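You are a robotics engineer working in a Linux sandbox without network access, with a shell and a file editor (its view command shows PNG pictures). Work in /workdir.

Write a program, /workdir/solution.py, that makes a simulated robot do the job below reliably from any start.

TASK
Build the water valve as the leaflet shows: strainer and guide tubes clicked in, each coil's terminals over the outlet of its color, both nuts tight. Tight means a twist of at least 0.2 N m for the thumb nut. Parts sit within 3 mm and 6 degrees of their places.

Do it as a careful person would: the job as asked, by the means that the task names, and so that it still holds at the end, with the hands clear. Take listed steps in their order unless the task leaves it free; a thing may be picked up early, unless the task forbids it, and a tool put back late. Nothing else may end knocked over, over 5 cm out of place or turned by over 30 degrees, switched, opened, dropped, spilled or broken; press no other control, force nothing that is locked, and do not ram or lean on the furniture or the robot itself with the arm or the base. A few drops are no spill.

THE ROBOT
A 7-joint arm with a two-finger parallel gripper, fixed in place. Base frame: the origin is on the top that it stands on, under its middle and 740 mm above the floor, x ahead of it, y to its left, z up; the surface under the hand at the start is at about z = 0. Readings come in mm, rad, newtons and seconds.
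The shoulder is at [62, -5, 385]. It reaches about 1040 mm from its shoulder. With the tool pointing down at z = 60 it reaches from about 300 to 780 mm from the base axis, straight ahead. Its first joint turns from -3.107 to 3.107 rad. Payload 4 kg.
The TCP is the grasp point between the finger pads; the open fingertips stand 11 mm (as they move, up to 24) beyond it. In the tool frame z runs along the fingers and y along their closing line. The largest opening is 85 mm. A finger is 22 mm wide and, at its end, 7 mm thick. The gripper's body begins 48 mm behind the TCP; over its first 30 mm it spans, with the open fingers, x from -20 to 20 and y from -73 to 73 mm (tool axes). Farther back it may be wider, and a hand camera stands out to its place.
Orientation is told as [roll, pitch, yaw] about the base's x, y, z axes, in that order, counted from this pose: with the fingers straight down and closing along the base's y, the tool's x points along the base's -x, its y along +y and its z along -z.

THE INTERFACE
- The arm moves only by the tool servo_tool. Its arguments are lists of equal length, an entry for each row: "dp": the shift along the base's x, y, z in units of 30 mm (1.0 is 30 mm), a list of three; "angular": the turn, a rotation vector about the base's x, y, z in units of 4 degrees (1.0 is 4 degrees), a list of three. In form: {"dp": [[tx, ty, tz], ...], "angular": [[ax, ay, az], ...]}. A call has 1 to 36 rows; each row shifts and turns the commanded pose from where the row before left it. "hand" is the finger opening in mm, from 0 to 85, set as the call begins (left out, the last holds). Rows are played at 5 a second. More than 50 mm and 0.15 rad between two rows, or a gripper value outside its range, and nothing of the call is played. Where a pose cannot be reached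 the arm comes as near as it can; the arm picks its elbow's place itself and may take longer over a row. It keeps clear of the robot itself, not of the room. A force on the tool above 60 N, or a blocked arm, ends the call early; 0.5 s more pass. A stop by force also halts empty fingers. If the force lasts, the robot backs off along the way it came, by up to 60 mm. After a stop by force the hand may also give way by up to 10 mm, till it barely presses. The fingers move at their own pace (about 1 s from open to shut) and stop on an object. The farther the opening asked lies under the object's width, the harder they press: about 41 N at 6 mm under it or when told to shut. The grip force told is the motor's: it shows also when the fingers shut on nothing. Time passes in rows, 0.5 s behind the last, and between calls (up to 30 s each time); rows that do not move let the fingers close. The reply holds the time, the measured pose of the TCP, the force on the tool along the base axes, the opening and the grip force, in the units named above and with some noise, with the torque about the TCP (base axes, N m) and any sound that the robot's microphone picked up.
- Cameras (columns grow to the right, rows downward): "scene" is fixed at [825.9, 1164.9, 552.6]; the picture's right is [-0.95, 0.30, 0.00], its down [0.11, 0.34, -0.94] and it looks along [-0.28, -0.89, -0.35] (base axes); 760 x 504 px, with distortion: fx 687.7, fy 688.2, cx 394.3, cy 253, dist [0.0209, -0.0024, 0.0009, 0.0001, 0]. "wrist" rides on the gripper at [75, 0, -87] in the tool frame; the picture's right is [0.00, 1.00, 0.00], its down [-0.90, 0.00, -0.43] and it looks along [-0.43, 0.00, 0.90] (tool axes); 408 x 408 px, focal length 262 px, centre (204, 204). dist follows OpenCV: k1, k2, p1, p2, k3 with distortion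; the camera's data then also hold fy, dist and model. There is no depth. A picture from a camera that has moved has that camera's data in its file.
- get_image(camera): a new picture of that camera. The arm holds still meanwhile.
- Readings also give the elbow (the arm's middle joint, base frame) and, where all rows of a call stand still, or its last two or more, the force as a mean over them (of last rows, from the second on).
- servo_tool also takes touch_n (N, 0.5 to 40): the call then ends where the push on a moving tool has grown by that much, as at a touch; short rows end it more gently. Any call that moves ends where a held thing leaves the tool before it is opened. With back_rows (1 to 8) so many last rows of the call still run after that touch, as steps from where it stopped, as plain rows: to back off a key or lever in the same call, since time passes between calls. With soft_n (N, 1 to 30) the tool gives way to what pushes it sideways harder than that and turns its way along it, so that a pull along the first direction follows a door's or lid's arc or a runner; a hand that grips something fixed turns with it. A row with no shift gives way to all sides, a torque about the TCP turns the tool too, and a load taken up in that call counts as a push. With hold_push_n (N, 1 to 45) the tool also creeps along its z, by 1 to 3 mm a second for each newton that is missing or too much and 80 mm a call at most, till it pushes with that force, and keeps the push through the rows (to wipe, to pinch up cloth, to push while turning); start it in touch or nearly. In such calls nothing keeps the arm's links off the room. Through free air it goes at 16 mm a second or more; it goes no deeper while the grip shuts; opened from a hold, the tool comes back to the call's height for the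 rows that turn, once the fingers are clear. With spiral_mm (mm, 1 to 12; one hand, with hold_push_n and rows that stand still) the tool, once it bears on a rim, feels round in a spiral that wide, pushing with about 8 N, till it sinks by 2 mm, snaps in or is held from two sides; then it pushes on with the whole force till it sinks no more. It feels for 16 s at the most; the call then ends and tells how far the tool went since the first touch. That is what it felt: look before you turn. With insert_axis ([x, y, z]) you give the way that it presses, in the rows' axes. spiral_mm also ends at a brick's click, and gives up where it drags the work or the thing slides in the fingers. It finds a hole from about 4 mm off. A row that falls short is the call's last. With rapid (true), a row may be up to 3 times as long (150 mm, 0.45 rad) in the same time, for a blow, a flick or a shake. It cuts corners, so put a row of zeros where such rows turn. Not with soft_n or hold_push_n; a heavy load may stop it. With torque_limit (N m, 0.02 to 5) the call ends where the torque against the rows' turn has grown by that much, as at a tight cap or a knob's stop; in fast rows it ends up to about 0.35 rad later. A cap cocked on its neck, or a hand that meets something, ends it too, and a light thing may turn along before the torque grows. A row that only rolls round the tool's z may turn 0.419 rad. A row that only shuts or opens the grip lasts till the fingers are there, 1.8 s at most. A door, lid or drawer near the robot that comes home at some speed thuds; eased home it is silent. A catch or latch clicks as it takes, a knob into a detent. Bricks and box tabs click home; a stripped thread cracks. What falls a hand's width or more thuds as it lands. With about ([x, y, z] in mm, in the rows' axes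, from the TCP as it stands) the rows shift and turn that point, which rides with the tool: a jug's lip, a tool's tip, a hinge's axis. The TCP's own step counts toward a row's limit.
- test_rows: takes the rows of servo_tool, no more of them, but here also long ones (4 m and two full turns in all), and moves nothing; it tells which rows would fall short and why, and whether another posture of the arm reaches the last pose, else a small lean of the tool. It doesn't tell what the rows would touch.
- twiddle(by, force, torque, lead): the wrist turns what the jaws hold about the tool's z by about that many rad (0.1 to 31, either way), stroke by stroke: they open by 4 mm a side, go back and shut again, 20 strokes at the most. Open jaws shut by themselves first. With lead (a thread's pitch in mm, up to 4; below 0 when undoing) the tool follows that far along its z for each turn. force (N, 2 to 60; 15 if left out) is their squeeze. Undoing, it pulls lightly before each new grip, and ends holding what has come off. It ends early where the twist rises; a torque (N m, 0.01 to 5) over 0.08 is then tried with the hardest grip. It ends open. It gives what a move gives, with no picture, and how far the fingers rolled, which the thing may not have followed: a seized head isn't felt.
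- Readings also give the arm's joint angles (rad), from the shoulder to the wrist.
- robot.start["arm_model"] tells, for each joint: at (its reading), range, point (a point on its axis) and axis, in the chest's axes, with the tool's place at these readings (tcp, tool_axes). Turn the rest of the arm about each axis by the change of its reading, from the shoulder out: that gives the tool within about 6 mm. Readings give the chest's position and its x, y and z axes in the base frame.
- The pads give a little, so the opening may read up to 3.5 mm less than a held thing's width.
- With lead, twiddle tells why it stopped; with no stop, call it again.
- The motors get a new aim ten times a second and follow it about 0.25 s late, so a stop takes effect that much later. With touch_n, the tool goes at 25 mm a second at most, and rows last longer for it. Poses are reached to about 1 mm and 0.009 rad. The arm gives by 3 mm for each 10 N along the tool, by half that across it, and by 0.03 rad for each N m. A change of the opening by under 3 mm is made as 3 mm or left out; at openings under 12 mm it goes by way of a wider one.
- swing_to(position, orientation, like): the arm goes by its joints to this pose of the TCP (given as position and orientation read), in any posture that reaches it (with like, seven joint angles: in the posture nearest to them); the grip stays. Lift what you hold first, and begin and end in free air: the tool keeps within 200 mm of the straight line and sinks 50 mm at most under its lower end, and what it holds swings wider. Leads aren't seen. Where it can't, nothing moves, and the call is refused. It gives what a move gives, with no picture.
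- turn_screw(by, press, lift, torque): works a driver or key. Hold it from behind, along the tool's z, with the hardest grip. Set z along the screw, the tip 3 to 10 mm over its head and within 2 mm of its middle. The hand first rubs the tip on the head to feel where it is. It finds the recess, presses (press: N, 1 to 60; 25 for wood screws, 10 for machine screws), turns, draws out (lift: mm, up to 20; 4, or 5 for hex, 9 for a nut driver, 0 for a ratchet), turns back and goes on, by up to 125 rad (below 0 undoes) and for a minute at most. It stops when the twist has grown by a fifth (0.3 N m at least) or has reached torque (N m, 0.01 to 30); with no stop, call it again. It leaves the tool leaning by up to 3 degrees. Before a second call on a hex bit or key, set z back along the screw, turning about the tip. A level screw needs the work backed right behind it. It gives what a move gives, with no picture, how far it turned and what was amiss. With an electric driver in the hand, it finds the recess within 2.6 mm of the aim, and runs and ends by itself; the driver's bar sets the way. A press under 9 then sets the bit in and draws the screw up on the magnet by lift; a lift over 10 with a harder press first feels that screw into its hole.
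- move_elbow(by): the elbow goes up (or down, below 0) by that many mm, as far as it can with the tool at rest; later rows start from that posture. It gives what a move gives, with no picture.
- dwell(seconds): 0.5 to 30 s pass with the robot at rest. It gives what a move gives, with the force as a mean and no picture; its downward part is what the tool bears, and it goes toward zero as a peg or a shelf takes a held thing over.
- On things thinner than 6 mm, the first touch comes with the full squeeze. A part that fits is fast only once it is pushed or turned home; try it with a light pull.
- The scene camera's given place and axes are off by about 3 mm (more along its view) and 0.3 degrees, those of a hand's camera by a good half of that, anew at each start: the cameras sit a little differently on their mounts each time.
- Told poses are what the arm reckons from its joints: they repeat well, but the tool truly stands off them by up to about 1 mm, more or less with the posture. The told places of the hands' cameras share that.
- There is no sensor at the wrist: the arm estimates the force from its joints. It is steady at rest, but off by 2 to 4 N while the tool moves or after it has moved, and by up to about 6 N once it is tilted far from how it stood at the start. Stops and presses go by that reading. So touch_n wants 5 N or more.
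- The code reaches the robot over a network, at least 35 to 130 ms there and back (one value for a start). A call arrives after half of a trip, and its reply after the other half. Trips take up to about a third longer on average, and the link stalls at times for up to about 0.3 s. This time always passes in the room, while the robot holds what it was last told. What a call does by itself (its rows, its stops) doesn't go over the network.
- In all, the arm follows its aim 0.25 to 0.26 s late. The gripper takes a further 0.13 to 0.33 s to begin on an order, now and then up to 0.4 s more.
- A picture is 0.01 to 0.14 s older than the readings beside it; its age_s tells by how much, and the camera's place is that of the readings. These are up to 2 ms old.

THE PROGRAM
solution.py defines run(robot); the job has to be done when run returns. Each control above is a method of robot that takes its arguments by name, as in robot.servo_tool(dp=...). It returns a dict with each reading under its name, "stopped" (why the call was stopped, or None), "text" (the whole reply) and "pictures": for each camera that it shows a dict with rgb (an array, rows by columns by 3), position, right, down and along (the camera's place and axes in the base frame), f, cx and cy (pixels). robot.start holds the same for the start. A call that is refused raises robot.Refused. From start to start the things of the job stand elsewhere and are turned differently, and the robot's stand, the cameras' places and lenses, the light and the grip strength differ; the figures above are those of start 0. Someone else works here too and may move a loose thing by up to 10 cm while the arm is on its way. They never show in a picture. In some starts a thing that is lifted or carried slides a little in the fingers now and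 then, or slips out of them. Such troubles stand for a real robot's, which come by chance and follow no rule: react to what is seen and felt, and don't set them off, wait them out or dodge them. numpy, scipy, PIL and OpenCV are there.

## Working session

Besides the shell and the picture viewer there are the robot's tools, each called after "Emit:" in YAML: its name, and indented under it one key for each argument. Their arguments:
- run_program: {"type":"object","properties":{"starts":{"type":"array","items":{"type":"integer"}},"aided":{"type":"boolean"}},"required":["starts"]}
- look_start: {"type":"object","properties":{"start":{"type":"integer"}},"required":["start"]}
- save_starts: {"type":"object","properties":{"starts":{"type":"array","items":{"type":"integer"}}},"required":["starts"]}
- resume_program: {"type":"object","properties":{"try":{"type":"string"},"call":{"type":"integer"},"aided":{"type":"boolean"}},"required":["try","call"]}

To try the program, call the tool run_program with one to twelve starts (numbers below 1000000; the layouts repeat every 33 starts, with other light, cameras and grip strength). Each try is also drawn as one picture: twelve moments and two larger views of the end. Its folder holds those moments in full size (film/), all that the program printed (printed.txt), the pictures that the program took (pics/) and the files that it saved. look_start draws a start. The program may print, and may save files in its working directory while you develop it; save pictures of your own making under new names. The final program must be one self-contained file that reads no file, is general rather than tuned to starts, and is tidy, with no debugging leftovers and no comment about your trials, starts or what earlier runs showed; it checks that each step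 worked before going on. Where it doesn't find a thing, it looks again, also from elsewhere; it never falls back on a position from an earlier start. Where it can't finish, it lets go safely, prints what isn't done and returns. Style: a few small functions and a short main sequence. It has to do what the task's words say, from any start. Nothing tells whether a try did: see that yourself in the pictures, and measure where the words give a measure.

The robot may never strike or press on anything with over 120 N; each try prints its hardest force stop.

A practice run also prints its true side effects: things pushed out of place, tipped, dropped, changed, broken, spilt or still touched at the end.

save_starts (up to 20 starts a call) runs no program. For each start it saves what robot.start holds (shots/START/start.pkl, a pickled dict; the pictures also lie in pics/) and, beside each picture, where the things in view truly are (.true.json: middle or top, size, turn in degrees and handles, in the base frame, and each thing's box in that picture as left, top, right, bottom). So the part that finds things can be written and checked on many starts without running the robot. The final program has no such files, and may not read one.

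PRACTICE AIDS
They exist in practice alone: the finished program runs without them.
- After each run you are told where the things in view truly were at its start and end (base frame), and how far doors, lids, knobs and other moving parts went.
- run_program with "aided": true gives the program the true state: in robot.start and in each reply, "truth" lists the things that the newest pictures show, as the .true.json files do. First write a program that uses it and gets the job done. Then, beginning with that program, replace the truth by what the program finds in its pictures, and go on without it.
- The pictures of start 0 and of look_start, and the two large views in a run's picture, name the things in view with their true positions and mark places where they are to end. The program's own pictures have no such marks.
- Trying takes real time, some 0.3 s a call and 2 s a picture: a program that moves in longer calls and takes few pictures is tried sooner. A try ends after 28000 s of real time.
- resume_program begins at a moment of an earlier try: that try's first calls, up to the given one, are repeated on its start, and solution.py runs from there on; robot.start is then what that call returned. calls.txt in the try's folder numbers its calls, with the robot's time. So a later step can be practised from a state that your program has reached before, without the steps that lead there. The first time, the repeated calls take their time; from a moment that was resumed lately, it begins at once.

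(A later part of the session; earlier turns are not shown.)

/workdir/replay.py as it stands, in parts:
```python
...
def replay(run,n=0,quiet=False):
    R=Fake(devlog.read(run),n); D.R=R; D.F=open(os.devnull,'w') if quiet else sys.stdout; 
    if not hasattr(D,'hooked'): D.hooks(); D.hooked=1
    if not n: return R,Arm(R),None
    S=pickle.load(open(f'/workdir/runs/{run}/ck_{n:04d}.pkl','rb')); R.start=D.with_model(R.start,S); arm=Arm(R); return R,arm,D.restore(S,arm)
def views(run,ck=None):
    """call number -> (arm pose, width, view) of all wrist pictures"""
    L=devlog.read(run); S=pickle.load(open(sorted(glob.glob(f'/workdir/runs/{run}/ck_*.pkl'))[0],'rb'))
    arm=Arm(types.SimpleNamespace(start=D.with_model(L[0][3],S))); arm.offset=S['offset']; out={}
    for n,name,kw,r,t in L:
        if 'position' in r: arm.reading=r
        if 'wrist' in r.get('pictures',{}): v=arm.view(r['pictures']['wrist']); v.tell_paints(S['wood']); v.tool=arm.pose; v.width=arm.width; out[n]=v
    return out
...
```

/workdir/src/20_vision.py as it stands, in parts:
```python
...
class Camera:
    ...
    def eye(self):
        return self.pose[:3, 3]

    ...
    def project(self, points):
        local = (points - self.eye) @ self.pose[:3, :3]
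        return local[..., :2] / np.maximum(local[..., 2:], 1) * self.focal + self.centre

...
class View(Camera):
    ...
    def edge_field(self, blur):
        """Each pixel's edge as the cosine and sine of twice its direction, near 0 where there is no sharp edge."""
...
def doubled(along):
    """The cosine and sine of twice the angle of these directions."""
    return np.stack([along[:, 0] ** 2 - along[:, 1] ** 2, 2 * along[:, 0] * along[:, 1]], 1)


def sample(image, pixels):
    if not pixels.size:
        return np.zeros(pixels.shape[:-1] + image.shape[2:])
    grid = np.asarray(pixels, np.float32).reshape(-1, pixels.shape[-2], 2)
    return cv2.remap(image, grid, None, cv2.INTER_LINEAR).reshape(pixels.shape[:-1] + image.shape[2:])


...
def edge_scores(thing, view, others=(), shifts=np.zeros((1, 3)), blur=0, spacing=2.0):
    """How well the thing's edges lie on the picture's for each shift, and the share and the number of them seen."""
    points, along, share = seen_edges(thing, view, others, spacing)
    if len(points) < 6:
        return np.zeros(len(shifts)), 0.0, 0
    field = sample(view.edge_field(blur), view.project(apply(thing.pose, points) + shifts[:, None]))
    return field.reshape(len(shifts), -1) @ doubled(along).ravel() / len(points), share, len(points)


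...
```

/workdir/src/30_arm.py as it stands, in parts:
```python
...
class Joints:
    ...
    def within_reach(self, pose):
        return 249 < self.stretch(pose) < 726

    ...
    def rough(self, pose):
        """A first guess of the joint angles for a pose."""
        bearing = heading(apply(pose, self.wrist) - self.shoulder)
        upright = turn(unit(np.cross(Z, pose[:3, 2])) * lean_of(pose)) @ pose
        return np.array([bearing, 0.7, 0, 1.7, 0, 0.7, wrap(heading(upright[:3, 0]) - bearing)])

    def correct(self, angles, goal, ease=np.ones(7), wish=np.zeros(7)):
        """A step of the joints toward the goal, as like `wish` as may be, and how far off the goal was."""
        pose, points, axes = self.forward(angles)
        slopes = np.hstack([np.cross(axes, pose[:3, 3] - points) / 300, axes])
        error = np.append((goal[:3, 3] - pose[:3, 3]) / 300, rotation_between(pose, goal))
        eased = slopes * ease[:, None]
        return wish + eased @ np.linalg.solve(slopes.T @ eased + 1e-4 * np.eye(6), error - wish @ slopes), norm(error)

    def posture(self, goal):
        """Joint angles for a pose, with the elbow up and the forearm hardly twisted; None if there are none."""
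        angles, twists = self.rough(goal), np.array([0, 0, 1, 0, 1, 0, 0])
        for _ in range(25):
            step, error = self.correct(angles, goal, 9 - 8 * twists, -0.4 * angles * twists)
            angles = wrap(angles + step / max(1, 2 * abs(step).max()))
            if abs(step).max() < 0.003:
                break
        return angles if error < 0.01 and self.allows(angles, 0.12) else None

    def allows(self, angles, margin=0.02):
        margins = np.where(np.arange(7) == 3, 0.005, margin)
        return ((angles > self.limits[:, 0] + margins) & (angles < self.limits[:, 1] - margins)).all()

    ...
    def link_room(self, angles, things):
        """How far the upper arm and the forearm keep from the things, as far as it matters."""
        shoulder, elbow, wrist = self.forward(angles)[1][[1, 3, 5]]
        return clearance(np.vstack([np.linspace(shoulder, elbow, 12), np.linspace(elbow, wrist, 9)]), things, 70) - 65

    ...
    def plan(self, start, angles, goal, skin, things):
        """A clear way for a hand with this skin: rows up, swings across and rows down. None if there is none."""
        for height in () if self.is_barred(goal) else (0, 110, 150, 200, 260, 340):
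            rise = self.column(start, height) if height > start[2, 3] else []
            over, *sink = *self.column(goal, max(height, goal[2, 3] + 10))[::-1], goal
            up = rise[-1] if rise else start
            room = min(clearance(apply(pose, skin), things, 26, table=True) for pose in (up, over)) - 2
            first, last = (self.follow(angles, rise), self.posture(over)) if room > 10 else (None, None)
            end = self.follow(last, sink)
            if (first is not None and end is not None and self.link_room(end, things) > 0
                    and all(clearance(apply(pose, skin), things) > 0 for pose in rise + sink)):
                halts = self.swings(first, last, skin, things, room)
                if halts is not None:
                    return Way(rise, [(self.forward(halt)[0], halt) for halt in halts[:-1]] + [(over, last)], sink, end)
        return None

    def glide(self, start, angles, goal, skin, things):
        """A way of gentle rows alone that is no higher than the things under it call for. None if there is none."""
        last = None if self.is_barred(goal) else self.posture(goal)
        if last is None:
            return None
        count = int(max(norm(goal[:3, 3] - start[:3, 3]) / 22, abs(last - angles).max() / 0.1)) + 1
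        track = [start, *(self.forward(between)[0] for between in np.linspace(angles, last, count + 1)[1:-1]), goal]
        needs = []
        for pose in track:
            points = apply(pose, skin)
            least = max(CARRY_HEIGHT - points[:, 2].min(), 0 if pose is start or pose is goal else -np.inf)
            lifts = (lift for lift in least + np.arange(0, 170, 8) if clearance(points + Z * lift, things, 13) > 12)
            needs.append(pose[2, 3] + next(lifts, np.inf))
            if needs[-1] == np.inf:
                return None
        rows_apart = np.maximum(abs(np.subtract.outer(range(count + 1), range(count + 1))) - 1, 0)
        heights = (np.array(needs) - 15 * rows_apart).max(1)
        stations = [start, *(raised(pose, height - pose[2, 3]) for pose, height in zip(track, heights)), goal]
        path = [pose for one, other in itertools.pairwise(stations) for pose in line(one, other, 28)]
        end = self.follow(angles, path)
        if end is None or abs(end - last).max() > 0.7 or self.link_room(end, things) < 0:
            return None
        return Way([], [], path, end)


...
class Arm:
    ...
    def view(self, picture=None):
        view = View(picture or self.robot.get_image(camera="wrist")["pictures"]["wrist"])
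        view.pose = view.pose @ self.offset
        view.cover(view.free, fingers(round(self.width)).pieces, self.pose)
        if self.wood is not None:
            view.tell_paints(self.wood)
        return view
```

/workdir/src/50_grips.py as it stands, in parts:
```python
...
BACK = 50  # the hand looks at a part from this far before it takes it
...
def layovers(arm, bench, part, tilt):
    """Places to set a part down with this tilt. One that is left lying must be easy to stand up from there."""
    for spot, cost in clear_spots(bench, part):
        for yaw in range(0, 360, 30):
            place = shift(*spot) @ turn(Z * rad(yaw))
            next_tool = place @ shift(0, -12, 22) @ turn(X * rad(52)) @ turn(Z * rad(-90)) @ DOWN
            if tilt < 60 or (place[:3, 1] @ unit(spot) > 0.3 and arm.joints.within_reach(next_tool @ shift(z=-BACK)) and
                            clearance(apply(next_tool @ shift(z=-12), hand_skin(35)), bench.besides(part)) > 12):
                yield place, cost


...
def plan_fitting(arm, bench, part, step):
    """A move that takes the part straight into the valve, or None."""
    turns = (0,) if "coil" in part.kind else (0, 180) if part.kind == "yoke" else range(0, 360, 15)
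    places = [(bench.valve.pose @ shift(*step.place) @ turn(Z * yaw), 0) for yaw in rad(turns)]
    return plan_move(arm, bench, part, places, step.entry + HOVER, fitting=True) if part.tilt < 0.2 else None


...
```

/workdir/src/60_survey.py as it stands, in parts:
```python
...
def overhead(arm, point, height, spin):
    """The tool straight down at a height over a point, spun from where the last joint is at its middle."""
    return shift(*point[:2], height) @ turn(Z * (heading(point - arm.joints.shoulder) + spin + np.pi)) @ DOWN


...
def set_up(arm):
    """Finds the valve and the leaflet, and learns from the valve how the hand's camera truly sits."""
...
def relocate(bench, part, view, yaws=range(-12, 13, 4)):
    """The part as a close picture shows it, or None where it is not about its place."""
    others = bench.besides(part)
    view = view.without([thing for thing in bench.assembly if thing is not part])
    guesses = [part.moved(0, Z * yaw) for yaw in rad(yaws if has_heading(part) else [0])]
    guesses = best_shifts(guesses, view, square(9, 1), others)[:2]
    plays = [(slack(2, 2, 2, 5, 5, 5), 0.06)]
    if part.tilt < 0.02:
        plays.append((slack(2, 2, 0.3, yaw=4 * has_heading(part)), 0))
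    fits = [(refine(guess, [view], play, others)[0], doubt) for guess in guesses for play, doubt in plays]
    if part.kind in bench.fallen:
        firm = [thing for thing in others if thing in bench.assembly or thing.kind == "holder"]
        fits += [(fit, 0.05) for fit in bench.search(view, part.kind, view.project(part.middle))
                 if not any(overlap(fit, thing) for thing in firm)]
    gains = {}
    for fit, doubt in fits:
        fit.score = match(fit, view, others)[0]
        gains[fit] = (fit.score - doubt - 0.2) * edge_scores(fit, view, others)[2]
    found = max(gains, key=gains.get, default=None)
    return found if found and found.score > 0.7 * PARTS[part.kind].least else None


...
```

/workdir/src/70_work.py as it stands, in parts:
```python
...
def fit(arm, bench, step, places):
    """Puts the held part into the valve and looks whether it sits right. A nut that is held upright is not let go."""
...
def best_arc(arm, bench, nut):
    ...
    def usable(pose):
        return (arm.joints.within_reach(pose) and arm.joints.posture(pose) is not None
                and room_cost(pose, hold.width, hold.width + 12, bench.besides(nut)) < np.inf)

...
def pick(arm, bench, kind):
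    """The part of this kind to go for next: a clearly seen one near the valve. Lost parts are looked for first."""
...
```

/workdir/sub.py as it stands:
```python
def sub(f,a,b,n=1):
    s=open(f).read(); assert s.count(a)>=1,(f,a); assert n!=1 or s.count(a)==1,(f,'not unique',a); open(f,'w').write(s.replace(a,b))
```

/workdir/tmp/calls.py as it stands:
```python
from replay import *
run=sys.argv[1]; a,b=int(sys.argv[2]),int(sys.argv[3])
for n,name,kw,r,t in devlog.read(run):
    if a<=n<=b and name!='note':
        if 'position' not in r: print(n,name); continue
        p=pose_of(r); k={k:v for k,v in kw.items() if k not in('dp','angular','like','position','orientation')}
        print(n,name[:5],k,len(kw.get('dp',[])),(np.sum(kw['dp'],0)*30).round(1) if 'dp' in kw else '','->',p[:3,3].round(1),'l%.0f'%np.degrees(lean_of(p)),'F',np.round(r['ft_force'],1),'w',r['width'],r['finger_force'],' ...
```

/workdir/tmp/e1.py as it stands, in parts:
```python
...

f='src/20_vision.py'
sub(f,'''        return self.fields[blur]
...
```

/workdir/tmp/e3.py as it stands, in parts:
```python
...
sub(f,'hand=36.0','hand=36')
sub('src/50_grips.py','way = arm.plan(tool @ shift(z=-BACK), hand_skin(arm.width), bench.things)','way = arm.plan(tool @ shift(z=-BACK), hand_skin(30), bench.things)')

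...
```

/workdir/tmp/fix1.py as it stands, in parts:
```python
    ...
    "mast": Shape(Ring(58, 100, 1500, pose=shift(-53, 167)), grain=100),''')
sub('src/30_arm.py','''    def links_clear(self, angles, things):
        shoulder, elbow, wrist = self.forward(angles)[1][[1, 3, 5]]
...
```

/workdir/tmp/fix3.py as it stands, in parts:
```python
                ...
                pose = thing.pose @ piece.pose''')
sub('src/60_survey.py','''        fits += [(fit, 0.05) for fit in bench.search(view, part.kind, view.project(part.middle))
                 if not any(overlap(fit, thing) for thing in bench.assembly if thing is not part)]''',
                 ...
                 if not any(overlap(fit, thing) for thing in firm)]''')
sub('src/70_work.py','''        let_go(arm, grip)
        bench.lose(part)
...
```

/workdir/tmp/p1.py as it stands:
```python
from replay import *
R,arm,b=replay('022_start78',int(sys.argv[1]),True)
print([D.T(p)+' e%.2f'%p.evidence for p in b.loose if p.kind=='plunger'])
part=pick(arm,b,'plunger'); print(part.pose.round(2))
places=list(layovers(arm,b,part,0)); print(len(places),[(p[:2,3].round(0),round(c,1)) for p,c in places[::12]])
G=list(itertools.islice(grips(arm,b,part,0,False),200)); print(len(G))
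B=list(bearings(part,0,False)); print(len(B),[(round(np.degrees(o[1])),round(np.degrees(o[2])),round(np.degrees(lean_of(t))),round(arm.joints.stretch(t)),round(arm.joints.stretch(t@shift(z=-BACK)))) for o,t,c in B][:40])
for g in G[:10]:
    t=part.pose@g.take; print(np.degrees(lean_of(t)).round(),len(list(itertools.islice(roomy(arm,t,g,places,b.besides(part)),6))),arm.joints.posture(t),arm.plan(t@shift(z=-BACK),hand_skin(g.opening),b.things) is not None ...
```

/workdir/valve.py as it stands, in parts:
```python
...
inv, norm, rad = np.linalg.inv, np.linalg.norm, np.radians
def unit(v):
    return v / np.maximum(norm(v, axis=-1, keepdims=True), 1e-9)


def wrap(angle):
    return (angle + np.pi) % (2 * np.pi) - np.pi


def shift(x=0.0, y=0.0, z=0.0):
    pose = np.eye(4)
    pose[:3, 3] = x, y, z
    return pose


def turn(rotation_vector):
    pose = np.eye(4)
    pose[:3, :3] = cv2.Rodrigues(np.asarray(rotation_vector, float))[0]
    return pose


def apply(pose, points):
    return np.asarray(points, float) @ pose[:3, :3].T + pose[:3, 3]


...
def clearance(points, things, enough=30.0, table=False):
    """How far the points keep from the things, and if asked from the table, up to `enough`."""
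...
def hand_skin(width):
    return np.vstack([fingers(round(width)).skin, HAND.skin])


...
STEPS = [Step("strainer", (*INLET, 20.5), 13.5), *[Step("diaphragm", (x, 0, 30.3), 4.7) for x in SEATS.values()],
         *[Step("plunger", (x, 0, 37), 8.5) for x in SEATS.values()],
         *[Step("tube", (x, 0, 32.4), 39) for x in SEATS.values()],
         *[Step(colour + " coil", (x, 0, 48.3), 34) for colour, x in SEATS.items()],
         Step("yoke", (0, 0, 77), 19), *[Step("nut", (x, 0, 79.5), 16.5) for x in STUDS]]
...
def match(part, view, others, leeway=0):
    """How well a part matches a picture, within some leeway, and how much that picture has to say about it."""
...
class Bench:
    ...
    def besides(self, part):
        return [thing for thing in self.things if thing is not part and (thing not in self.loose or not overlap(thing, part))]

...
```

```bash
cd /workdir; export PYTHONPATH=$PYTHONPATH:tmp; cat > tmp/fix4.py <<'E'
import sys; sys.path.insert(0,'/workdir')
from sub import sub
sub('src/20_vision.py','''    field = sample(view.edge_field(blur), view.project(apply(thing.pose, points) + shifts[:, None]))
    return field.reshape(len(shifts), -1) @ doubled(along).ravel() / len(points), share, len(points)
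''','''    placed, wanted = apply(thing.pose, points), doubled(along).ravel()
    sums = [sample(view.edge_field(blur), view.project(placed + some[:, None])).reshape(len(some), -1) @ wanted
            for some in np.array_split(shifts, len(shifts) // 150 + 1)]
    return np.concatenate(sums) / len(points), share, len(points)
''')
sub('src/30_arm.py','''    def posture(self, goal):
        """Joint angles for a pose, with the elbow up and the forearm hardly twisted; None if there are none."""
        angles, twists = self.rough(goal), np.array([0, 0, 1, 0, 1, 0, 0])
        for _ in range(25):
            step, error = self.correct(angles, goal, 9 - 8 * twists, -0.4 * angles * twists)
            angles = wrap(angles + step / max(1, 2 * abs(step).max()))
            if abs(step).max() < 0.003:
                break
        return angles if error < 0.01 and self.allows(angles, 0.12) else None
''','''    def posture(self, goal, things):
        """Joint angles for a pose, with the elbow up and swung aside no more than the things call for; or None."""
        angles, twists = self.rough(goal), np.array([0, 0, 1, 0, 1, 0, 0])
        for swivel in np.outer([0, -0.4, -0.8, -1.2, -1.8], np.eye(7)[2]):
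            for _ in range(25):
                step, error = self.correct(angles, goal, 9 - 8 * twists, 0.4 * (swivel - angles) * twists)
                angles = wrap(angles + step / max(1, 2 * abs(step).max()))
                if abs(step).max() < 0.003:
                    break
            if error > 0.01 or not self.allows(angles, 0.12):
                break
            if self.link_room(angles, things) > 10:
                return angles
        return None
''')
sub('src/30_arm.py','things, 70) - 65','things, 80) - 65')
sub('src/30_arm.py','self.posture(over))','self.posture(over, things))')
sub('src/30_arm.py','else self.posture(goal)','else self.posture(goal, things)')
sub('src/70_work.py','arm.joints.posture(pose) is not None','arm.joints.posture(pose, bench.room) is not None')
sub('src/50_grips.py','''            if tilt < 60 or (place[:3, 1] @ unit(spot) > 0.3 and arm.joints.within_reach(next_tool @ shift(z=-BACK)) and
                            clearance(apply(next_tool @ shift(z=-12), hand_skin(35)), bench.besides(part)) > 12):''',
'''            if tilt < 60 or (norm(spot - part.middle) > 50 and place[:3, 1] @ unit(spot) > 0.3
                             and arm.joints.within_reach(next_tool @ shift(z=-BACK))
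                             and clearance(apply(next_tool @ shift(z=-12), hand_skin(35)), bench.besides(part)) > 12):''')
sub('src/60_survey.py','''        gains[fit] = (fit.score - doubt - 0.2) * edge_scores(fit, view, others)[2]
''','''        gains[fit] = (fit.score - doubt - 0.2) * edge_scores(fit, view, others)[2]
        for earlier in bench.views[-1:] if part.kind in bench.fallen else ():
            gains[fit] += max(match(fit, earlier, others, leeway=2)[0] - 0.25, 0) * edge_scores(fit, earlier, others)[2]
''')
E
python tmp/fix4.py; ./build.sh; sed -i 's/arm.joints.posture(t)/arm.joints.posture(t,b.things)/' tmp/p1.py; python tmp/p1.py 165 | tail -3; cat > tmp/p2.py <<'E'
from replay import *
import resource
R,arm,b=replay('022_start98',129)
part=pick(arm,b,'plunger'); m=plan_fitting(arm,b,part,STEPS[6]); print(m.way.angles.round(2),arm.joints.link_room(m.way.angles,b.things))
for deg in (80,90,100,110,120):
  for r in (330,450,600,740):
    g=overhead(arm,arm.joints.shoulder+apply(turn(Z*rad(deg)),X*r),20,0); q=arm.joints.posture(g,b.room[3:]); print(deg,r,None if q is None else q.round(2),end=' | ')
  print()
R,arm,_=replay('022_start75',0,True)
try: b=M.set_up(arm)
except End as e: print(e)
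print(resource.getrusage(0).ru_maxrss/1e3,'MB')
E
python tmp/p2.py; python tmp/calls.py 022_start87 211 219 q | cut -c1-260
```

```text
96 [(60, 30, 64, 443, 434), (60, 35, 60, 420, 406), (60, 40, 56, 398, 380), (60, 45, 52, 378, 355), (60, 50, 48, 360, 333), (60, 55, 45, 345, 313), (60, 60, 41, 332, 297), (60, 65, 38, 324, 286), (60, 70, 36, 319, 280), (75, 25, 66, 485, 484), (75, 30, 61, 466, 461), (75, 35, 56, 447, 439), (75, 40, 52, 430, 418), (75, 45, 47, 414, 400), (75, 50, 42, 401, 383), (75, 55, 38, 390, 370), (75, 60, 33, 382, 360), (75, 65, 29, 377, 353), (75, 70, 25, 374, 351), (90, 25, 65, 511, 514), (90, 30, 60, 497, 498), (90, 35, 55, 485, 483), (90, 40, 50, 473, 470), (90, 45, 45, 464, 458), (90, 50, 40, 456, 449), (90, 55, 35, 450, 442), (90, 60, 30, 446, 437), (90, 65, 25, 444, 435), (90, 70, 20, 444, 435), (105, 25, 66, 542, 549), (105, 30, 61, 535, 541), (105, 35, 56, 528, 533), (105, 40, 52, 523, 527), (105, 45, 47, 519, 523), (105, 50, 42, 516, 520), (105, 55, 38, 515, 518), (105, 60, 33, 515, 518), (105, 65, 29, 517, 520), (105, 70, 25, 520, 523), (120, 30, 64, 574, 586)]
20.0 6 [ 0.91  1.31 -0.98  1.87  1.63  1.25  0.41] True
25.0 6 [ 0.98  1.33 -0.96  1.87  1.66  1.34  0.33] True
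[129 0s] plan plunger[ 16. 577.  17.] t0 e0.60 fit 1s lean 0/0 w10/28 tcp[ 0.  0. 44.]
[ 1.45  1.02 -0.38  1.34  0.43  0.86 -0.37] 15
80 330 [ 1.39  0.91  0.    2.24  0.   -0.    0.  ] | 80 450 [ 1.39  0.96  0.    1.84 -0.    0.34  0.  ] | 80 600 [ 1.39  1.15  0.    1.23 -0.    0.76  0.  ] | 80 740 None | 
90 330 None | 90 450 [ 1.43  0.98 -0.2   1.83  0.47  0.38 -0.42] | 90 600 [ 1.42  1.18 -0.3   1.23  0.39  0.79 -0.25] | 90 740 None | 
100 330 None | 100 450 [ 1.32  1.11 -0.67  1.82  1.14  0.66 -0.95] | 100 600 [ 1.4   1.31 -0.78  1.21  0.96  0.99 -0.57] | 100 740 None | 
110 330 None | 110 450 None | 110 600 None | 110 740 None | 
120 330 None | 120 450 None | 120 600 None | 120 740 None | 
195.924 MB
211 servo {} 1 [0.  0.  4.2] -> [347.  -69.2  73.1] l0 F [-1.6  0.9  6.3] w 14.8 26.8 q [-0.24  0.74  0.01  2.37 -0.22  0.04  2.03] 
212 servo {} 1 [0.  0.  1.6] -> [347.  -69.3  73.1] l0 F [-1.1  3.1  2.8] w 14.8 27.6 q [-0.24  0.74  0.01  2.37 -0.22  0.04  2.04] 
213 servo {'hand': 23.4} 1 [0. 0. 0.] -> [347.7 -69.8  73.7] l0 F [1.1 0.6 1.3] w 24.2 0.1 q [-0.24  0.74  0.01  2.36 -0.22  0.05  2.04] 
214 servo {} 2 [ 0.  -0.1 50. ] -> [347.  -69.9 124. ] l0 F [1.1 0.8 0.2] w 24.2 0.1 q [-0.2   0.56  0.07  2.35 -0.19  0.23  2.01] 
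215 dwell {'seconds': 0.5} 0  -> [347.2 -70.1 123.5] l0 F [0.7 0.6 0.3] w 24.2 0.2 q [-0.19  0.57  0.07  2.35 -0.19  0.23  2.01] 
216 servo {} 9 [  0.    0.  216.5] -> [347.1 -69.8 340.8] l0 F [1.1 0.4 0.2] w 24.2 0.1 q [-0.06  0.05  0.2   2.04 -0.02  1.06  1.84] 
217 swing {} 0  -> [ 314.6 -101.7  145.1] l0 F [1.3 1.2 1.7] w 24.2 0.0 q [-0.38  0.48  0.    2.4  -0.    0.26  2.41] 
218 servo {'hand': 85.0} 1 [  0.3  -0.1 -10.1] -> [ 314.6 -101.9  134.9] l0 F [-0.4  0.9  2.3] w 85.0 0.1 q [-0.39  0.51 -0.    2.41  0.    0.22  2.4 ] 
219 get_image
```

```bash
cd /workdir; cp valve.py old/valve_023.py
```

```text
(no output)
```

Emit:
run_program:
  starts: [78,98,72,66,69,74,77,79,83,86,88,70]
  aided: true

```text
start 78: the program ran to its end; ended at 1375 s after 571 calls; force stops 0; side effects: none; picture: runs/023_start78/film.png
truly, at the start (base frame, mm): diaphragm middle [190.0, 264.0, 8.0], turned 142.0 degrees; valve plunger middle [151.0, 613.0, 17.0], turned 179.0 degrees; blue coil middle [348.0, 0.0, 14.0], turned 162.0 degrees; diaphragm middle [275.0, 414.0, 8.0], turned -90.0 degrees; valve plunger middle [282.0, 326.0, 20.0], turned 57.0 degrees; green coil middle [385.0, 77.0, 14.0], turned -18.0 degrees; diaphragm middle [218.0, 674.0, 8.0], turned 168.0 degrees; valve plunger middle [498.0, 572.0, 17.0], turned -136.0 degrees; brown coil middle [172.0, 103.0, 14.0], turned -69.0 degrees; coil yoke middle [507.0, -41.0, 7.0], turned -36.0 degrees; guide tube middle [253.0, 590.0, 12.0], turned 142.0 degrees; guide tube middle [403.0, 245.0, 12.0], turned 40.0 degrees; guide tube middle [421.0, 665.0, 12.0], turned -126.0 degrees; thumb nut middle [277.0, 73.0, 9.0], turned -21.0 degrees; inlet strainer middle [385.0, 356.0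, 14.0], turned 53.0 degrees; leaflet middle [570.0, 268.0, 133.0], turned -87.0 degrees
truly, at the end (base frame, mm): blue coil middle [291.0, 297.0, 62.0], turned -91.0 degrees; green coil middle [291.0, 250.0, 62.0], turned -90.0 degrees; brown coil middle [291.0, 204.0, 62.0], turned -90.0 degrees; coil yoke middle [295.0, 251.0, 83.0], turned 90.0 degrees; guide tube middle [295.0, 250.0, 58.0], turned 135.0 degrees; guide tube middle [295.0, 296.0, 58.0], turned 34.0 degrees; guide tube middle [295.0, 204.0, 58.0], turned 169.0 degrees; thumb nut middle [295.0, 334.0, 88.0], turned -44.0 degrees; thumb nut middle [295.0, 166.0, 88.0], turned 111.0 degrees; inlet strainer middle [347.0, 250.0, 37.0], turned 44.0 degrees; leaflet middle [570.0, 268.0, 133.0], turned -87.0 degrees; plunger holder middle [335.0, 520.0, 8.0], turned -90.0 degrees
left 0

start 98: the program ran to its end; ended at 803 s after 459 calls; force stops 0; side effects: none; picture: runs/023_start98/film.png
truly, at the start (base frame, mm): diaphragm middle [176.0, 335.0, 8.0], turned -159.0 degrees; valve plunger middle [16.0, 578.0, 17.0], turned -84.0 degrees; blue coil middle [331.0, 203.0, 14.0], turned 164.0 degrees; diaphragm middle [241.0, 760.0, 8.0], turned 96.0 degrees; valve plunger middle [294.0, 347.0, 20.0], turned -109.0 degrees; diaphragm middle [158.0, 519.0, 8.0], turned -44.0 degrees; valve plunger middle [403.0, 388.0, 17.0], turned -175.0 degrees; brown coil middle [513.0, 41.0, 14.0], turned 76.0 degrees; coil yoke middle [384.0, -99.0, 7.0], turned 26.0 degrees; guide tube middle [396.0, 634.0, 12.0], turned 29.0 degrees; guide tube middle [219.0, 426.0, 12.0], turned 21.0 degrees; guide tube middle [473.0, 708.0, 12.0], turned 127.0 degrees; thumb nut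 middle [353.0, 121.0, 9.0], turned -88.0 degrees; thumb nut middle [380.0, 287.0, 9.0], turned 45.0 degrees; inlet strainer middle [100.0, 587.0, 14.0], turned -16.0 degrees; leaflet middle [527.0, 338.0, 133.0], turned -88.0 degrees
truly, at the end (base frame, mm): blue coil middle [242.0, 346.0, 62.0], turned -91.0 degrees; brown coil middle [513.0, 41.0, 14.0], turned 76.0 degrees; coil yoke middle [384.0, -99.0, 7.0], turned 26.0 degrees; guide tube middle [245.0, 300.0, 58.0], turned 3.0 degrees; guide tube middle [245.0, 346.0, 58.0], turned -73.0 degrees; guide tube middle [245.0, 254.0, 58.0], turned -165.0 degrees; thumb nut middle [353.0, 121.0, 9.0], turned -88.0 degrees; thumb nut middle [380.0, 287.0, 9.0], turned 45.0 degrees; inlet strainer middle [297.0, 300.0, 37.0], turned -75.0 degrees; leaflet middle [527.0, 338.0, 133.0], turned -88.0 degrees; plunger holder middle [285.0, 570.0, 8.0], turned -90.0 degrees
Hopeless('the green coil could not be fitted')
left 5

start 72: the program ran to its end; ended at 656 s after 312 calls; force stops 0; side effects: none; picture: runs/023_start72/film.png
truly, at the start (base frame, mm): diaphragm middle [621.0, -446.0, 8.0], turned -85.0 degrees; valve plunger middle [347.0, -339.0, 20.0], turned 22.0 degrees; blue coil middle [-61.0, -256.0, 14.0], turned -57.0 degrees; diaphragm middle [498.0, -160.0, 8.0], turned -81.0 degrees; valve plunger middle [320.0, -350.0, 20.0], turned 104.0 degrees; green coil middle [240.0, -179.0, 14.0], turned -58.0 degrees; diaphragm middle [732.0, -358.0, 8.0], turned 80.0 degrees; valve plunger middle [769.0, -270.0, 17.0], turned -130.0 degrees; brown coil middle [-116.0, -457.0, 14.0], turned -42.0 degrees; coil yoke middle [83.0, -250.0, 7.0], turned -178.0 degrees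; guide tube middle [303.0, -113.0, 12.0], turned -51.0 degrees; guide tube middle [476.0, -260.0, 12.0], turned 59.0 degrees; guide tube middle [477.0, -399.0, 12.0], turned 102.0 degrees; thumb nut middle [-75.0, -371.0, 9.0], turned -137.0 degrees; thumb nut middle [369.0, -454.0, 9.0], turned 94.0 degrees; inlet strainer middle [718.0, -219.0, 14.0], turned -179.0 degrees
truly, at the end (base frame, mm): diaphragm middle [300.0, -295.0, 38.0], turned -100.0 degrees; valve plunger middle [346.0, -294.0, 54.0], turned 8.0 degrees; blue coil middle [-61.0, -256.0, 14.0], turned -57.0 degrees; diaphragm middle [346.0, -295.0, 38.0], turned -97.0 degrees; valve plunger middle [541.0, -175.0, 5.0], turned 90.0 degrees; green coil middle [240.0, -179.0, 14.0], turned -58.0 degrees; diaphragm middle [254.0, -295.0, 38.0], turned 35.0 degrees; valve plunger middle [299.0, -295.0, 54.0], turned 169.0 degrees; brown coil middle [-116.0, -457.0, 14.0], turned -42.0 degrees; coil yoke middle [83.0, -250.0, 7.0], turned -178.0 degrees; guide tube middle [303.0, -113.0, 12.0], turned -51.0 degrees; guide tube middle [476.0, -260.0, 12.0], turned 59.0 degrees; guide tube middle [477.0, -399.0, 12.0], turned 102.0 degrees; thumb nut middle [-75.0, -371.0, 9.0], turned -137.0 degrees; thumb nut middle [369.0, -454.0, 9.0], turned 94.0 degrees; inlet strainer middle [300.0, -347.0, 37.0], turned 166.0 degrees
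Hopeless('the plunger could not be fitted')
left 10

start 66: the program ran to its end; ended at 990 s after 359 calls; force stops 0; side effects: none; picture: runs/023_start66/film.png
truly, at the start (base frame, mm): diaphragm middle [486.0, 94.0, 8.0], turned -96.0 degrees; valve plunger middle [392.0, 190.0, 17.0], turned -34.0 degrees; blue coil middle [414.0, -177.0, 14.0], turned 140.0 degrees; diaphragm middle [762.0, 233.0, 8.0], turned 114.0 degrees; valve plunger middle [585.0, 12.0, 17.0], turned -168.0 degrees; green coil middle [262.0, -48.0, 14.0], turned 143.0 degrees; diaphragm middle [342.0, 199.0, 8.0], turned 69.0 degrees; valve plunger middle [593.0, 297.0, 17.0], turned 1.0 degrees; brown coil middle [364.0, -413.0, 14.0], turned -119.0 degrees; coil yoke middle [215.0, -207.0, 7.0], turned 75.0 degrees; guide tube middle [367.0, 119.0, 12.0], turned -122.0 degrees; guide tube middle [734.0, 64.0, 12.0], turned 141.0 degrees; guide tube middle [576.0, 232.0, 12.0], turned -17.0 degrees; thumb nut middle [313.0, -275.0, 9.0], turned -61.0 degrees; thumb nut middle [185.0, -359.0, 9.0], turned 85.0 degrees; inlet strainer middle [309.0, 30.0, 14.0], turned -166.0 degrees
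truly, at the end (base frame, mm): blue coil middle [415.0, 3.0, 62.0], turned -136.0 degrees; green coil middle [383.0, -29.0, 62.0], turned -134.0 degrees; brown coil middle [350.0, -62.0, 62.0], turned -134.0 degrees; coil yoke middle [386.0, -31.0, 83.0], turned -135.0 degrees; guide tube middle [418.0, 1.0, 58.0], turned 118.0 degrees; guide tube middle [353.0, -64.0, 58.0], turned 88.0 degrees; guide tube middle [385.0, -32.0, 58.0], turned -44.0 degrees; thumb nut middle [445.0, 28.0, 88.0], turned -23.0 degrees; thumb nut middle [326.0, -91.0, 88.0], turned 166.0 degrees; inlet strainer middle [422.0, -68.0, 37.0], turned -172.0 degrees; leaflet middle [598.0, -233.0, 133.0], turned -133.0 degrees; plunger holder middle [605.0, 131.0, 8.0], turned -135.0 degrees
left 0

start 69: the program ran to its end; ended at 516 s after 299 calls; force stops 0; side effects: none; picture: runs/023_start69/film.png
truly, at the start (base frame, mm): diaphragm middle [456.0, 86.0, 8.0], turned -87.0 degrees; valve plunger middle [466.0, -45.0, 17.0], turned 161.0 degrees; blue coil middle [227.0, -26.0, 14.0], turned -81.0 degrees; diaphragm middle [688.0, 82.0, 8.0], turned -111.0 degrees; valve plunger middle [311.0, -151.0, 20.0], turned -159.0 degrees; green coil middle [256.0, -301.0, 14.0], turned -22.0 degrees; diaphragm middle [689.0, -68.0, 8.0], turned -7.0 degrees; brown coil middle [444.0, -143.0, 14.0], turned 172.0 degrees; coil yoke middle [51.0, -260.0, 7.0], turned -126.0 degrees; guide tube middle [645.0, 192.0, 12.0], turned -82.0 degrees; guide tube middle [533.0, -67.0, 12.0], turned -146.0 degrees; guide tube middle [455.0, 215.0, 12.0], turned -173.0 degrees; thumb nut middle [178.0, -344.0, 9.0], turned 138.0 degrees; thumb nut middle [420.0, -203.0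, 9.0], turned 79.0 degrees; inlet strainer middle [397.0, 57.0, 14.0], turned 137.0 degrees; plunger holder middle [534.0, 60.0, 8.0], turned -135.0 degrees
truly, at the end (base frame, mm): blue coil middle [137.0, 26.0, 14.0], turned -6.0 degrees; green coil middle [256.0, -301.0, 14.0], turned -22.0 degrees; brown coil middle [444.0, -143.0, 14.0], turned 172.0 degrees; coil yoke middle [51.0, -260.0, 7.0], turned -126.0 degrees; guide tube middle [282.0, -135.0, 58.0], turned -60.0 degrees; guide tube middle [347.0, -70.0, 58.0], turned 59.0 degrees; guide tube middle [315.0, -102.0, 58.0], turned 104.0 degrees; thumb nut middle [178.0, -344.0, 9.0], turned 138.0 degrees; thumb nut middle [420.0, -203.0, 9.0], turned 79.0 degrees; inlet strainer middle [351.0, -139.0, 37.0], turned 78.0 degrees; leaflet middle [515.0, -303.0, 133.0], turned -135.0 degrees; plunger holder middle [534.0, 60.0, 8.0], turned -135.0 degrees
Hopeless('the blue coil could not be fitted')
left 6

start 74: the program ran to its end; ended at 1080 s after 407 calls; force stops 0; side effects: none; picture: runs/023_start74/film.png
truly, at the start (base frame, mm): diaphragm middle [337.0, 210.0, 8.0], turned 37.0 degrees; valve plunger middle [443.0, 76.0, 20.0], turned 3.0 degrees; blue coil middle [381.0, -223.0, 14.0], turned -49.0 degrees; diaphragm middle [808.0, 202.0, 8.0], turned -43.0 degrees; valve plunger middle [636.0, 274.0, 17.0], turned 72.0 degrees; green coil middle [492.0, -121.0, 14.0], turned -75.0 degrees; diaphragm middle [410.0, 140.0, 8.0], turned 152.0 degrees; valve plunger middle [723.0, 151.0, 17.0], turned -128.0 degrees; brown coil middle [240.0, -178.0, 14.0], turned -115.0 degrees; coil yoke middle [270.0, -380.0, 7.0], turned -82.0 degrees; guide tube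 middle [614.0, 15.0, 12.0], turned -156.0 degrees; guide tube middle [805.0, 299.0, 12.0], turned -126.0 degrees; guide tube middle [546.0, 344.0, 12.0], turned -130.0 degrees; thumb nut middle [551.0, -58.0, 9.0], turned 99.0 degrees; thumb nut middle [398.0, -137.0, 9.0], turned -145.0 degrees; inlet strainer middle [551.0, 46.0, 17.0], turned 117.0 degrees
truly, at the end (base frame, mm): blue coil middle [486.0, 74.0, 62.0], turned -135.0 degrees; green coil middle [454.0, 41.0, 62.0], turned -135.0 degrees; brown coil middle [421.0, 9.0, 62.0], turned -135.0 degrees; coil yoke middle [456.0, 40.0, 83.0], turned 45.0 degrees; guide tube middle [489.0, 71.0, 58.0], turned 119.0 degrees; guide tube middle [424.0, 6.0, 58.0], turned -147.0 degrees; guide tube middle [456.0, 39.0, 58.0], turned 90.0 degrees; thumb nut middle [515.0, 98.0, 88.0], turned 85.0 degrees; thumb nut middle [397.0, -21.0, 88.0], turned -129.0 degrees; inlet strainer middle [493.0, 2.0, 37.0], turned 96.0 degrees; leaflet middle [650.0, -172.0, 133.0], turned -135.0 degrees; plunger holder middle [675.0, 202.0, 8.0], turned -135.0 degrees
left 0

start 77: the program ran to its end; ended at 980 s after 366 calls; force stops 0; side effects: none; picture: runs/023_start77/film.png
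truly, at the start (base frame, mm): diaphragm middle [544.0, -183.0, 8.0], turned -159.0 degrees; valve plunger middle [511.0, -224.0, 17.0], turned -105.0 degrees; blue coil middle [120.0, -340.0, 14.0], turned 119.0 degrees; diaphragm middle [236.0, -179.0, 8.0], turned -176.0 degrees; valve plunger middle [787.0, -412.0, 17.0], turned 43.0 degrees; green coil middle [-19.0, -337.0, 14.0], turned 143.0 degrees; diaphragm middle [618.0, -411.0, 8.0], turned 171.0 degrees; valve plunger middle [488.0, -385.0, 17.0], turned 139.0 degrees; brown coil middle [275.0, -415.0, 14.0], turned -3.0 degrees; coil yoke middle [64.0, -270.0, 7.0], turned -178.0 degrees; guide tube middle [684.0, -529.0, 12.0], turned 143.0 degrees; guide tube middle [408.0, -110.0, 12.0], turned 37.0 degrees; guide tube middle [753.0, -185.0, 12.0], turned -106.0 degrees; thumb nut middle [155.0, -407.0, 9.0], turned -76.0 degrees; thumb nut middle [74.0, -474.0, 9.0], turned -131.0 degrees; inlet strainer middle [793.0, -321.0, 14.0], turned -49.0 degrees
truly, at the end (base frame, mm): blue coil middle [396.0, -292.0, 62.0], turned 179.0 degrees; green coil middle [350.0, -292.0, 62.0], turned 180.0 degrees; brown coil middle [304.0, -292.0, 62.0], turned -179.0 degrees; coil yoke middle [349.0, -294.0, 84.0], turned -180.0 degrees; guide tube middle [304.0, -295.0, 58.0], turned 73.0 degrees; guide tube middle [396.0, -295.0, 58.0], turned -31.0 degrees; guide tube middle [350.0, -295.0, 58.0], turned -71.0 degrees; thumb nut middle [434.0, -295.0, 88.0], turned 1.0 degrees; thumb nut middle [266.0, -295.0, 88.0], turned -87.0 degrees; inlet strainer middle [350.0, -347.0, 37.0], turned -82.0 degrees; leaflet middle [382.0, -579.0, 133.0], turned 179.0 degrees; plunger holder middle [620.0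, -335.0, 8.0], turned 180.0 degrees
left 0

start 79: the program ran to its end; ended at 1001 s after 386 calls; force stops 0; side effects: none; picture: runs/023_start79/film.png
truly, at the start (base frame, mm): diaphragm middle [624.0, 51.0, 8.0], turned 134.0 degrees; valve plunger middle [588.0, 208.0, 17.0], turned 56.0 degrees; blue coil middle [429.0, -260.0, 14.0], turned 172.0 degrees; diaphragm middle [558.0, 252.0, 8.0], turned 89.0 degrees; valve plunger middle [584.0, 106.0, 17.0], turned 123.0 degrees; green coil middle [306.0, -362.0, 14.0], turned 48.0 degrees; diaphragm middle [661.0, 371.0, 8.0], turned 63.0 degrees; valve plunger middle [375.0, 110.0, 17.0], turned 135.0 degrees; brown coil middle [419.0, 156.0, 14.0], turned 178.0 degrees; coil yoke middle [283.0, -172.0, 7.0], turned -102.0 degrees; guide tube middle [777.0, 313.0, 12.0], turned 0.0 degrees; guide tube middle [878.0, 60.0, 12.0], turned 135.0 degrees; guide tube middle [811.0, 126.0, 12.0], turned -174.0 degrees; thumb nut middle [380.0, -348.0, 9.0], turned 148.0 degrees; thumb nut middle [480.0, -119.0, 9.0], turned 148.0 degrees; inlet strainer middle [371.0, -1.0, 17.0], turned -155.0 degrees
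truly, at the end (base frame, mm): blue coil middle [486.0, 74.0, 62.0], turned -135.0 degrees; green coil middle [454.0, 42.0, 62.0], turned -136.0 degrees; brown coil middle [422.0, 9.0, 62.0], turned -135.0 degrees; coil yoke middle [456.0, 40.0, 83.0], turned -135.0 degrees; guide tube middle [424.0, 7.0, 58.0], turned 70.0 degrees; guide tube middle [456.0, 39.0, 58.0], turned 104.0 degrees; guide tube middle [489.0, 72.0, 58.0], turned 125.0 degrees; thumb nut middle [397.0, -20.0, 88.0], turned -151.0 degrees; thumb nut middle [515.0, 98.0, 88.0], turned 155.0 degrees; inlet strainer middle [493.0, 2.0, 37.0], turned -158.0 degrees; leaflet middle [675.0, -143.0, 133.0], turned -138.0 degrees; plunger holder middle [675.0, 202.0, 8.0], turned -135.0 degrees
left 0

start 83: the program ran to its end; ended at 1181 s after 485 calls; force stops 0; side effects: none; picture: runs/023_start83/film.png
truly, at the start (base frame, mm): diaphragm middle [469.0, -179.0, 8.0], turned -100.0 degrees; valve plunger middle [471.0, -134.0, 17.0], turned -2.0 degrees; blue coil middle [156.0, -407.0, 14.0], turned 76.0 degrees; diaphragm middle [498.0, -253.0, 8.0], turned -68.0 degrees; valve plunger middle [207.0, -329.0, 20.0], turned -105.0 degrees; green coil middle [-53.0, -411.0, 14.0], turned -91.0 degrees; diaphragm middle [265.0, -206.0, 8.0], turned -2.0 degrees; valve plunger middle [547.0, -160.0, 17.0], turned 55.0 degrees; brown coil middle [26.0, -324.0, 14.0], turned -175.0 degrees; coil yoke middle [7.0, -234.0, 7.0], turned -12.0 degrees; guide tube middle [353.0, -355.0, 14.0], turned -154.0 degrees; guide tube middle [674.0, -441.0, 12.0], turned 104.0 degrees; guide tube middle [424.0, -397.0, 12.0], turned -111.0 degrees; thumb nut middle [282.0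, -399.0, 9.0], turned -98.0 degrees; thumb nut middle [231.0, -418.0, 9.0], turned 71.0 degrees; inlet strainer middle [634.0, -348.0, 12.0], turned 106.0 degrees
truly, at the end (base frame, mm): blue coil middle [296.0, -291.0, 62.0], turned 179.0 degrees; green coil middle [249.0, -291.0, 62.0], turned -179.0 degrees; brown coil middle [203.0, -292.0, 62.0], turned -180.0 degrees; coil yoke middle [250.0, -294.0, 83.0], turned 0.0 degrees; guide tube middle [250.0, -295.0, 58.0], turned 59.0 degrees; guide tube middle [204.0, -295.0, 58.0], turned 74.0 degrees; guide tube middle [296.0, -295.0, 58.0], turned -133.0 degrees; thumb nut middle [334.0, -295.0, 88.0], turned -81.0 degrees; thumb nut middle [166.0, -295.0, 88.0], turned 49.0 degrees; inlet strainer middle [250.0, -347.0, 37.0], turned 142.0 degrees; leaflet middle [287.0, -561.0, 133.0], turned -177.0 degrees; plunger holder middle [520.0, -335.0, 8.0], turned 180.0 degrees
left 0

start 86: the program ran to its end; ended at 1016 s after 387 calls; force stops 0; side effects: none; picture: runs/023_start86/film.png
truly, at the start (base frame, mm): diaphragm middle [763.0, 229.0, 8.0], turned -143.0 degrees; valve plunger middle [421.0, 97.0, 17.0], turned 12.0 degrees; blue coil middle [349.0, -403.0, 14.0], turned -167.0 degrees; diaphragm middle [306.0, 68.0, 8.0], turned -96.0 degrees; valve plunger middle [747.0, 19.0, 17.0], turned 20.0 degrees; green coil middle [374.0, -223.0, 14.0], turned 87.0 degrees; diaphragm middle [352.0, 104.0, 8.0], turned -88.0 degrees; valve plunger middle [526.0, -84.0, 17.0], turned -30.0 degrees; brown coil middle [558.0, -32.0, 14.0], turned -164.0 degrees; coil yoke middle [229.0, -270.0, 7.0], turned -139.0 degrees; guide tube middle [601.0, 228.0, 12.0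], turned 16.0 degrees; guide tube middle [797.0, 120.0, 12.0], turned -175.0 degrees; guide tube middle [442.0, 291.0, 12.0], turned -178.0 degrees; thumb nut middle [461.0, -166.0, 9.0], turned -36.0 degrees; thumb nut middle [489.0, -129.0, 9.0], turned -52.0 degrees; inlet strainer middle [446.0, -26.0, 17.0], turned 4.0 degrees
truly, at the end (base frame, mm): blue coil middle [415.0, 3.0, 62.0], turned -137.0 degrees; green coil middle [383.0, -29.0, 62.0], turned -137.0 degrees; brown coil middle [350.0, -61.0, 62.0], turned -135.0 degrees; coil yoke middle [386.0, -32.0, 83.0], turned -135.0 degrees; guide tube middle [418.0, 1.0, 58.0], turned -47.0 degrees; guide tube middle [353.0, -64.0, 58.0], turned 109.0 degrees; guide tube middle [385.0, -32.0, 58.0], turned 135.0 degrees; thumb nut middle [326.0, -91.0, 88.0], turned -53.0 degrees; thumb nut middle [445.0, 28.0, 88.0], turned -71.0 degrees; inlet strainer middle [422.0, -69.0, 37.0], turned 2.0 degrees; leaflet middle [586.0, -232.0, 133.0], turned -135.0 degrees; plunger holder middle [605.0, 131.0, 8.0], turned -135.0 degrees
left 0

start 88: the program ran to its end; ended at 1037 s after 391 calls; force stops 0; side effects: none; picture: runs/023_start88/film.png
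truly, at the start (base frame, mm): diaphragm middle [820.0, 247.0, 8.0], turned -112.0 degrees; valve plunger middle [477.0, 451.0, 17.0], turned -162.0 degrees; blue coil middle [187.0, -63.0, 14.0], turned 86.0 degrees; diaphragm middle [751.0, 178.0, 8.0], turned -35.0 degrees; valve plunger middle [763.0, 110.0, 17.0], turned -20.0 degrees; green coil middle [366.0, -93.0, 14.0], turned -91.0 degrees; diaphragm middle [610.0, 429.0, 8.0], turned -172.0 degrees; valve plunger middle [828.0, 173.0, 17.0], turned 101.0 degrees; brown coil middle [495.0, -61.0, 14.0], turned 174.0 degrees; coil yoke middle [346.0, -19.0, 7.0], turned -131.0 degrees; guide tube middle [680.0, 82.0, 12.0], turned 132.0 degrees; guide tube middle [624.0, 32.0, 12.0], turned -151.0 degrees; guide tube middle [652.0, 307.0, 12.0], turned 23.0 degrees; thumb nut middle [469.0, -155.0, 9.0], turned -75.0 degrees; thumb nut middle [272.0, -199.0, 9.0], turned -63.0 degrees; inlet strainer middle [451.0, 184.0, 14.0], turned 74.0 degrees
truly, at the end (base frame, mm): blue coil middle [557.0, 145.0, 62.0], turned -135.0 degrees; green coil middle [524.0, 112.0, 62.0], turned -135.0 degrees; brown coil middle [492.0, 79.0, 62.0], turned -135.0 degrees; coil yoke middle [528.0, 110.0, 84.0], turned -135.0 degrees; guide tube middle [559.0, 142.0, 58.0], turned 151.0 degrees; guide tube middle [527.0, 110.0, 58.0], turned -32.0 degrees; guide tube middle [494.0, 77.0, 58.0], turned 104.0 degrees; thumb nut middle [586.0, 169.0, 88.0], turned -49.0 degrees; thumb nut middle [467.0, 50.0, 88.0], turned 23.0 degrees; inlet strainer middle [564.0, 73.0, 37.0], turned 55.0 degrees; leaflet middle [736.0, -90.0, 133.0], turned -136.0 degrees; plunger holder middle [746.0, 273.0, 8.0], turned -135.0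 degrees
left 0

start 70: the program ran to its end; ended at 1333 s after 509 calls; force stops 0; side effects: none; picture: runs/023_start70/film.png
truly, at the start (base frame, mm): diaphragm middle [420.0, -193.0, 8.0], turned 26.0 degrees; valve plunger middle [621.0, 16.0, 17.0], turned -50.0 degrees; blue coil middle [272.0, 7.0, 14.0], turned 136.0 degrees; diaphragm middle [374.0, 9.0, 8.0], turned 104.0 degrees; valve plunger middle [581.0, 2.0, 17.0], turned 158.0 degrees; green coil middle [240.0, -315.0, 14.0], turned 138.0 degrees; diaphragm middle [513.0, -66.0, 8.0], turned 110.0 degrees; valve plunger middle [680.0, -59.0, 17.0], turned -16.0 degrees; brown coil middle [193.0, -65.0, 14.0], turned 13.0 degrees; coil yoke middle [138.0, -286.0, 7.0], turned -110.0 degrees; guide tube middle [475.0, -135.0, 12.0], turned -41.0 degrees; guide tube middle [517.0, 262.0, 12.0], turned -120.0 degrees; guide tube middle [238.0, 167.0, 12.0], turned 110.0 degrees; thumb nut middle [64.0, -403.0, 9.0], turned 64.0 degrees; thumb nut middle [255.0, -403.0, 9.0], turned 108.0 degrees; inlet strainer middle [650.0, 71.0, 14.0], turned 86.0 degrees
truly, at the end (base frame, mm): blue coil middle [345.0, -68.0, 62.0], turned -135.0 degrees; green coil middle [312.0, -100.0, 62.0], turned -135.0 degrees; brown coil middle [280.0, -133.0, 62.0], turned -135.0 degrees; coil yoke middle [314.0, -103.0, 83.0], turned -135.0 degrees; guide tube middle [315.0, -103.0, 58.0], turned -32.0 degrees; guide tube middle [282.0, -135.0, 58.0], turned 120.0 degrees; guide tube middle [347.0, -70.0, 58.0], turned -40.0 degrees; thumb nut middle [255.0, -162.0, 88.0], turned 152.0 degrees; thumb nut middle [374.0, -43.0, 88.0], turned -147.0 degrees; inlet strainer middle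 [351.0, -139.0, 37.0], turned 26.0 degrees; leaflet middle [503.0, -303.0, 133.0], turned -137.0 degrees; plunger holder middle [534.0, 61.0, 8.0], turned -135.0 degrees
left 0
```

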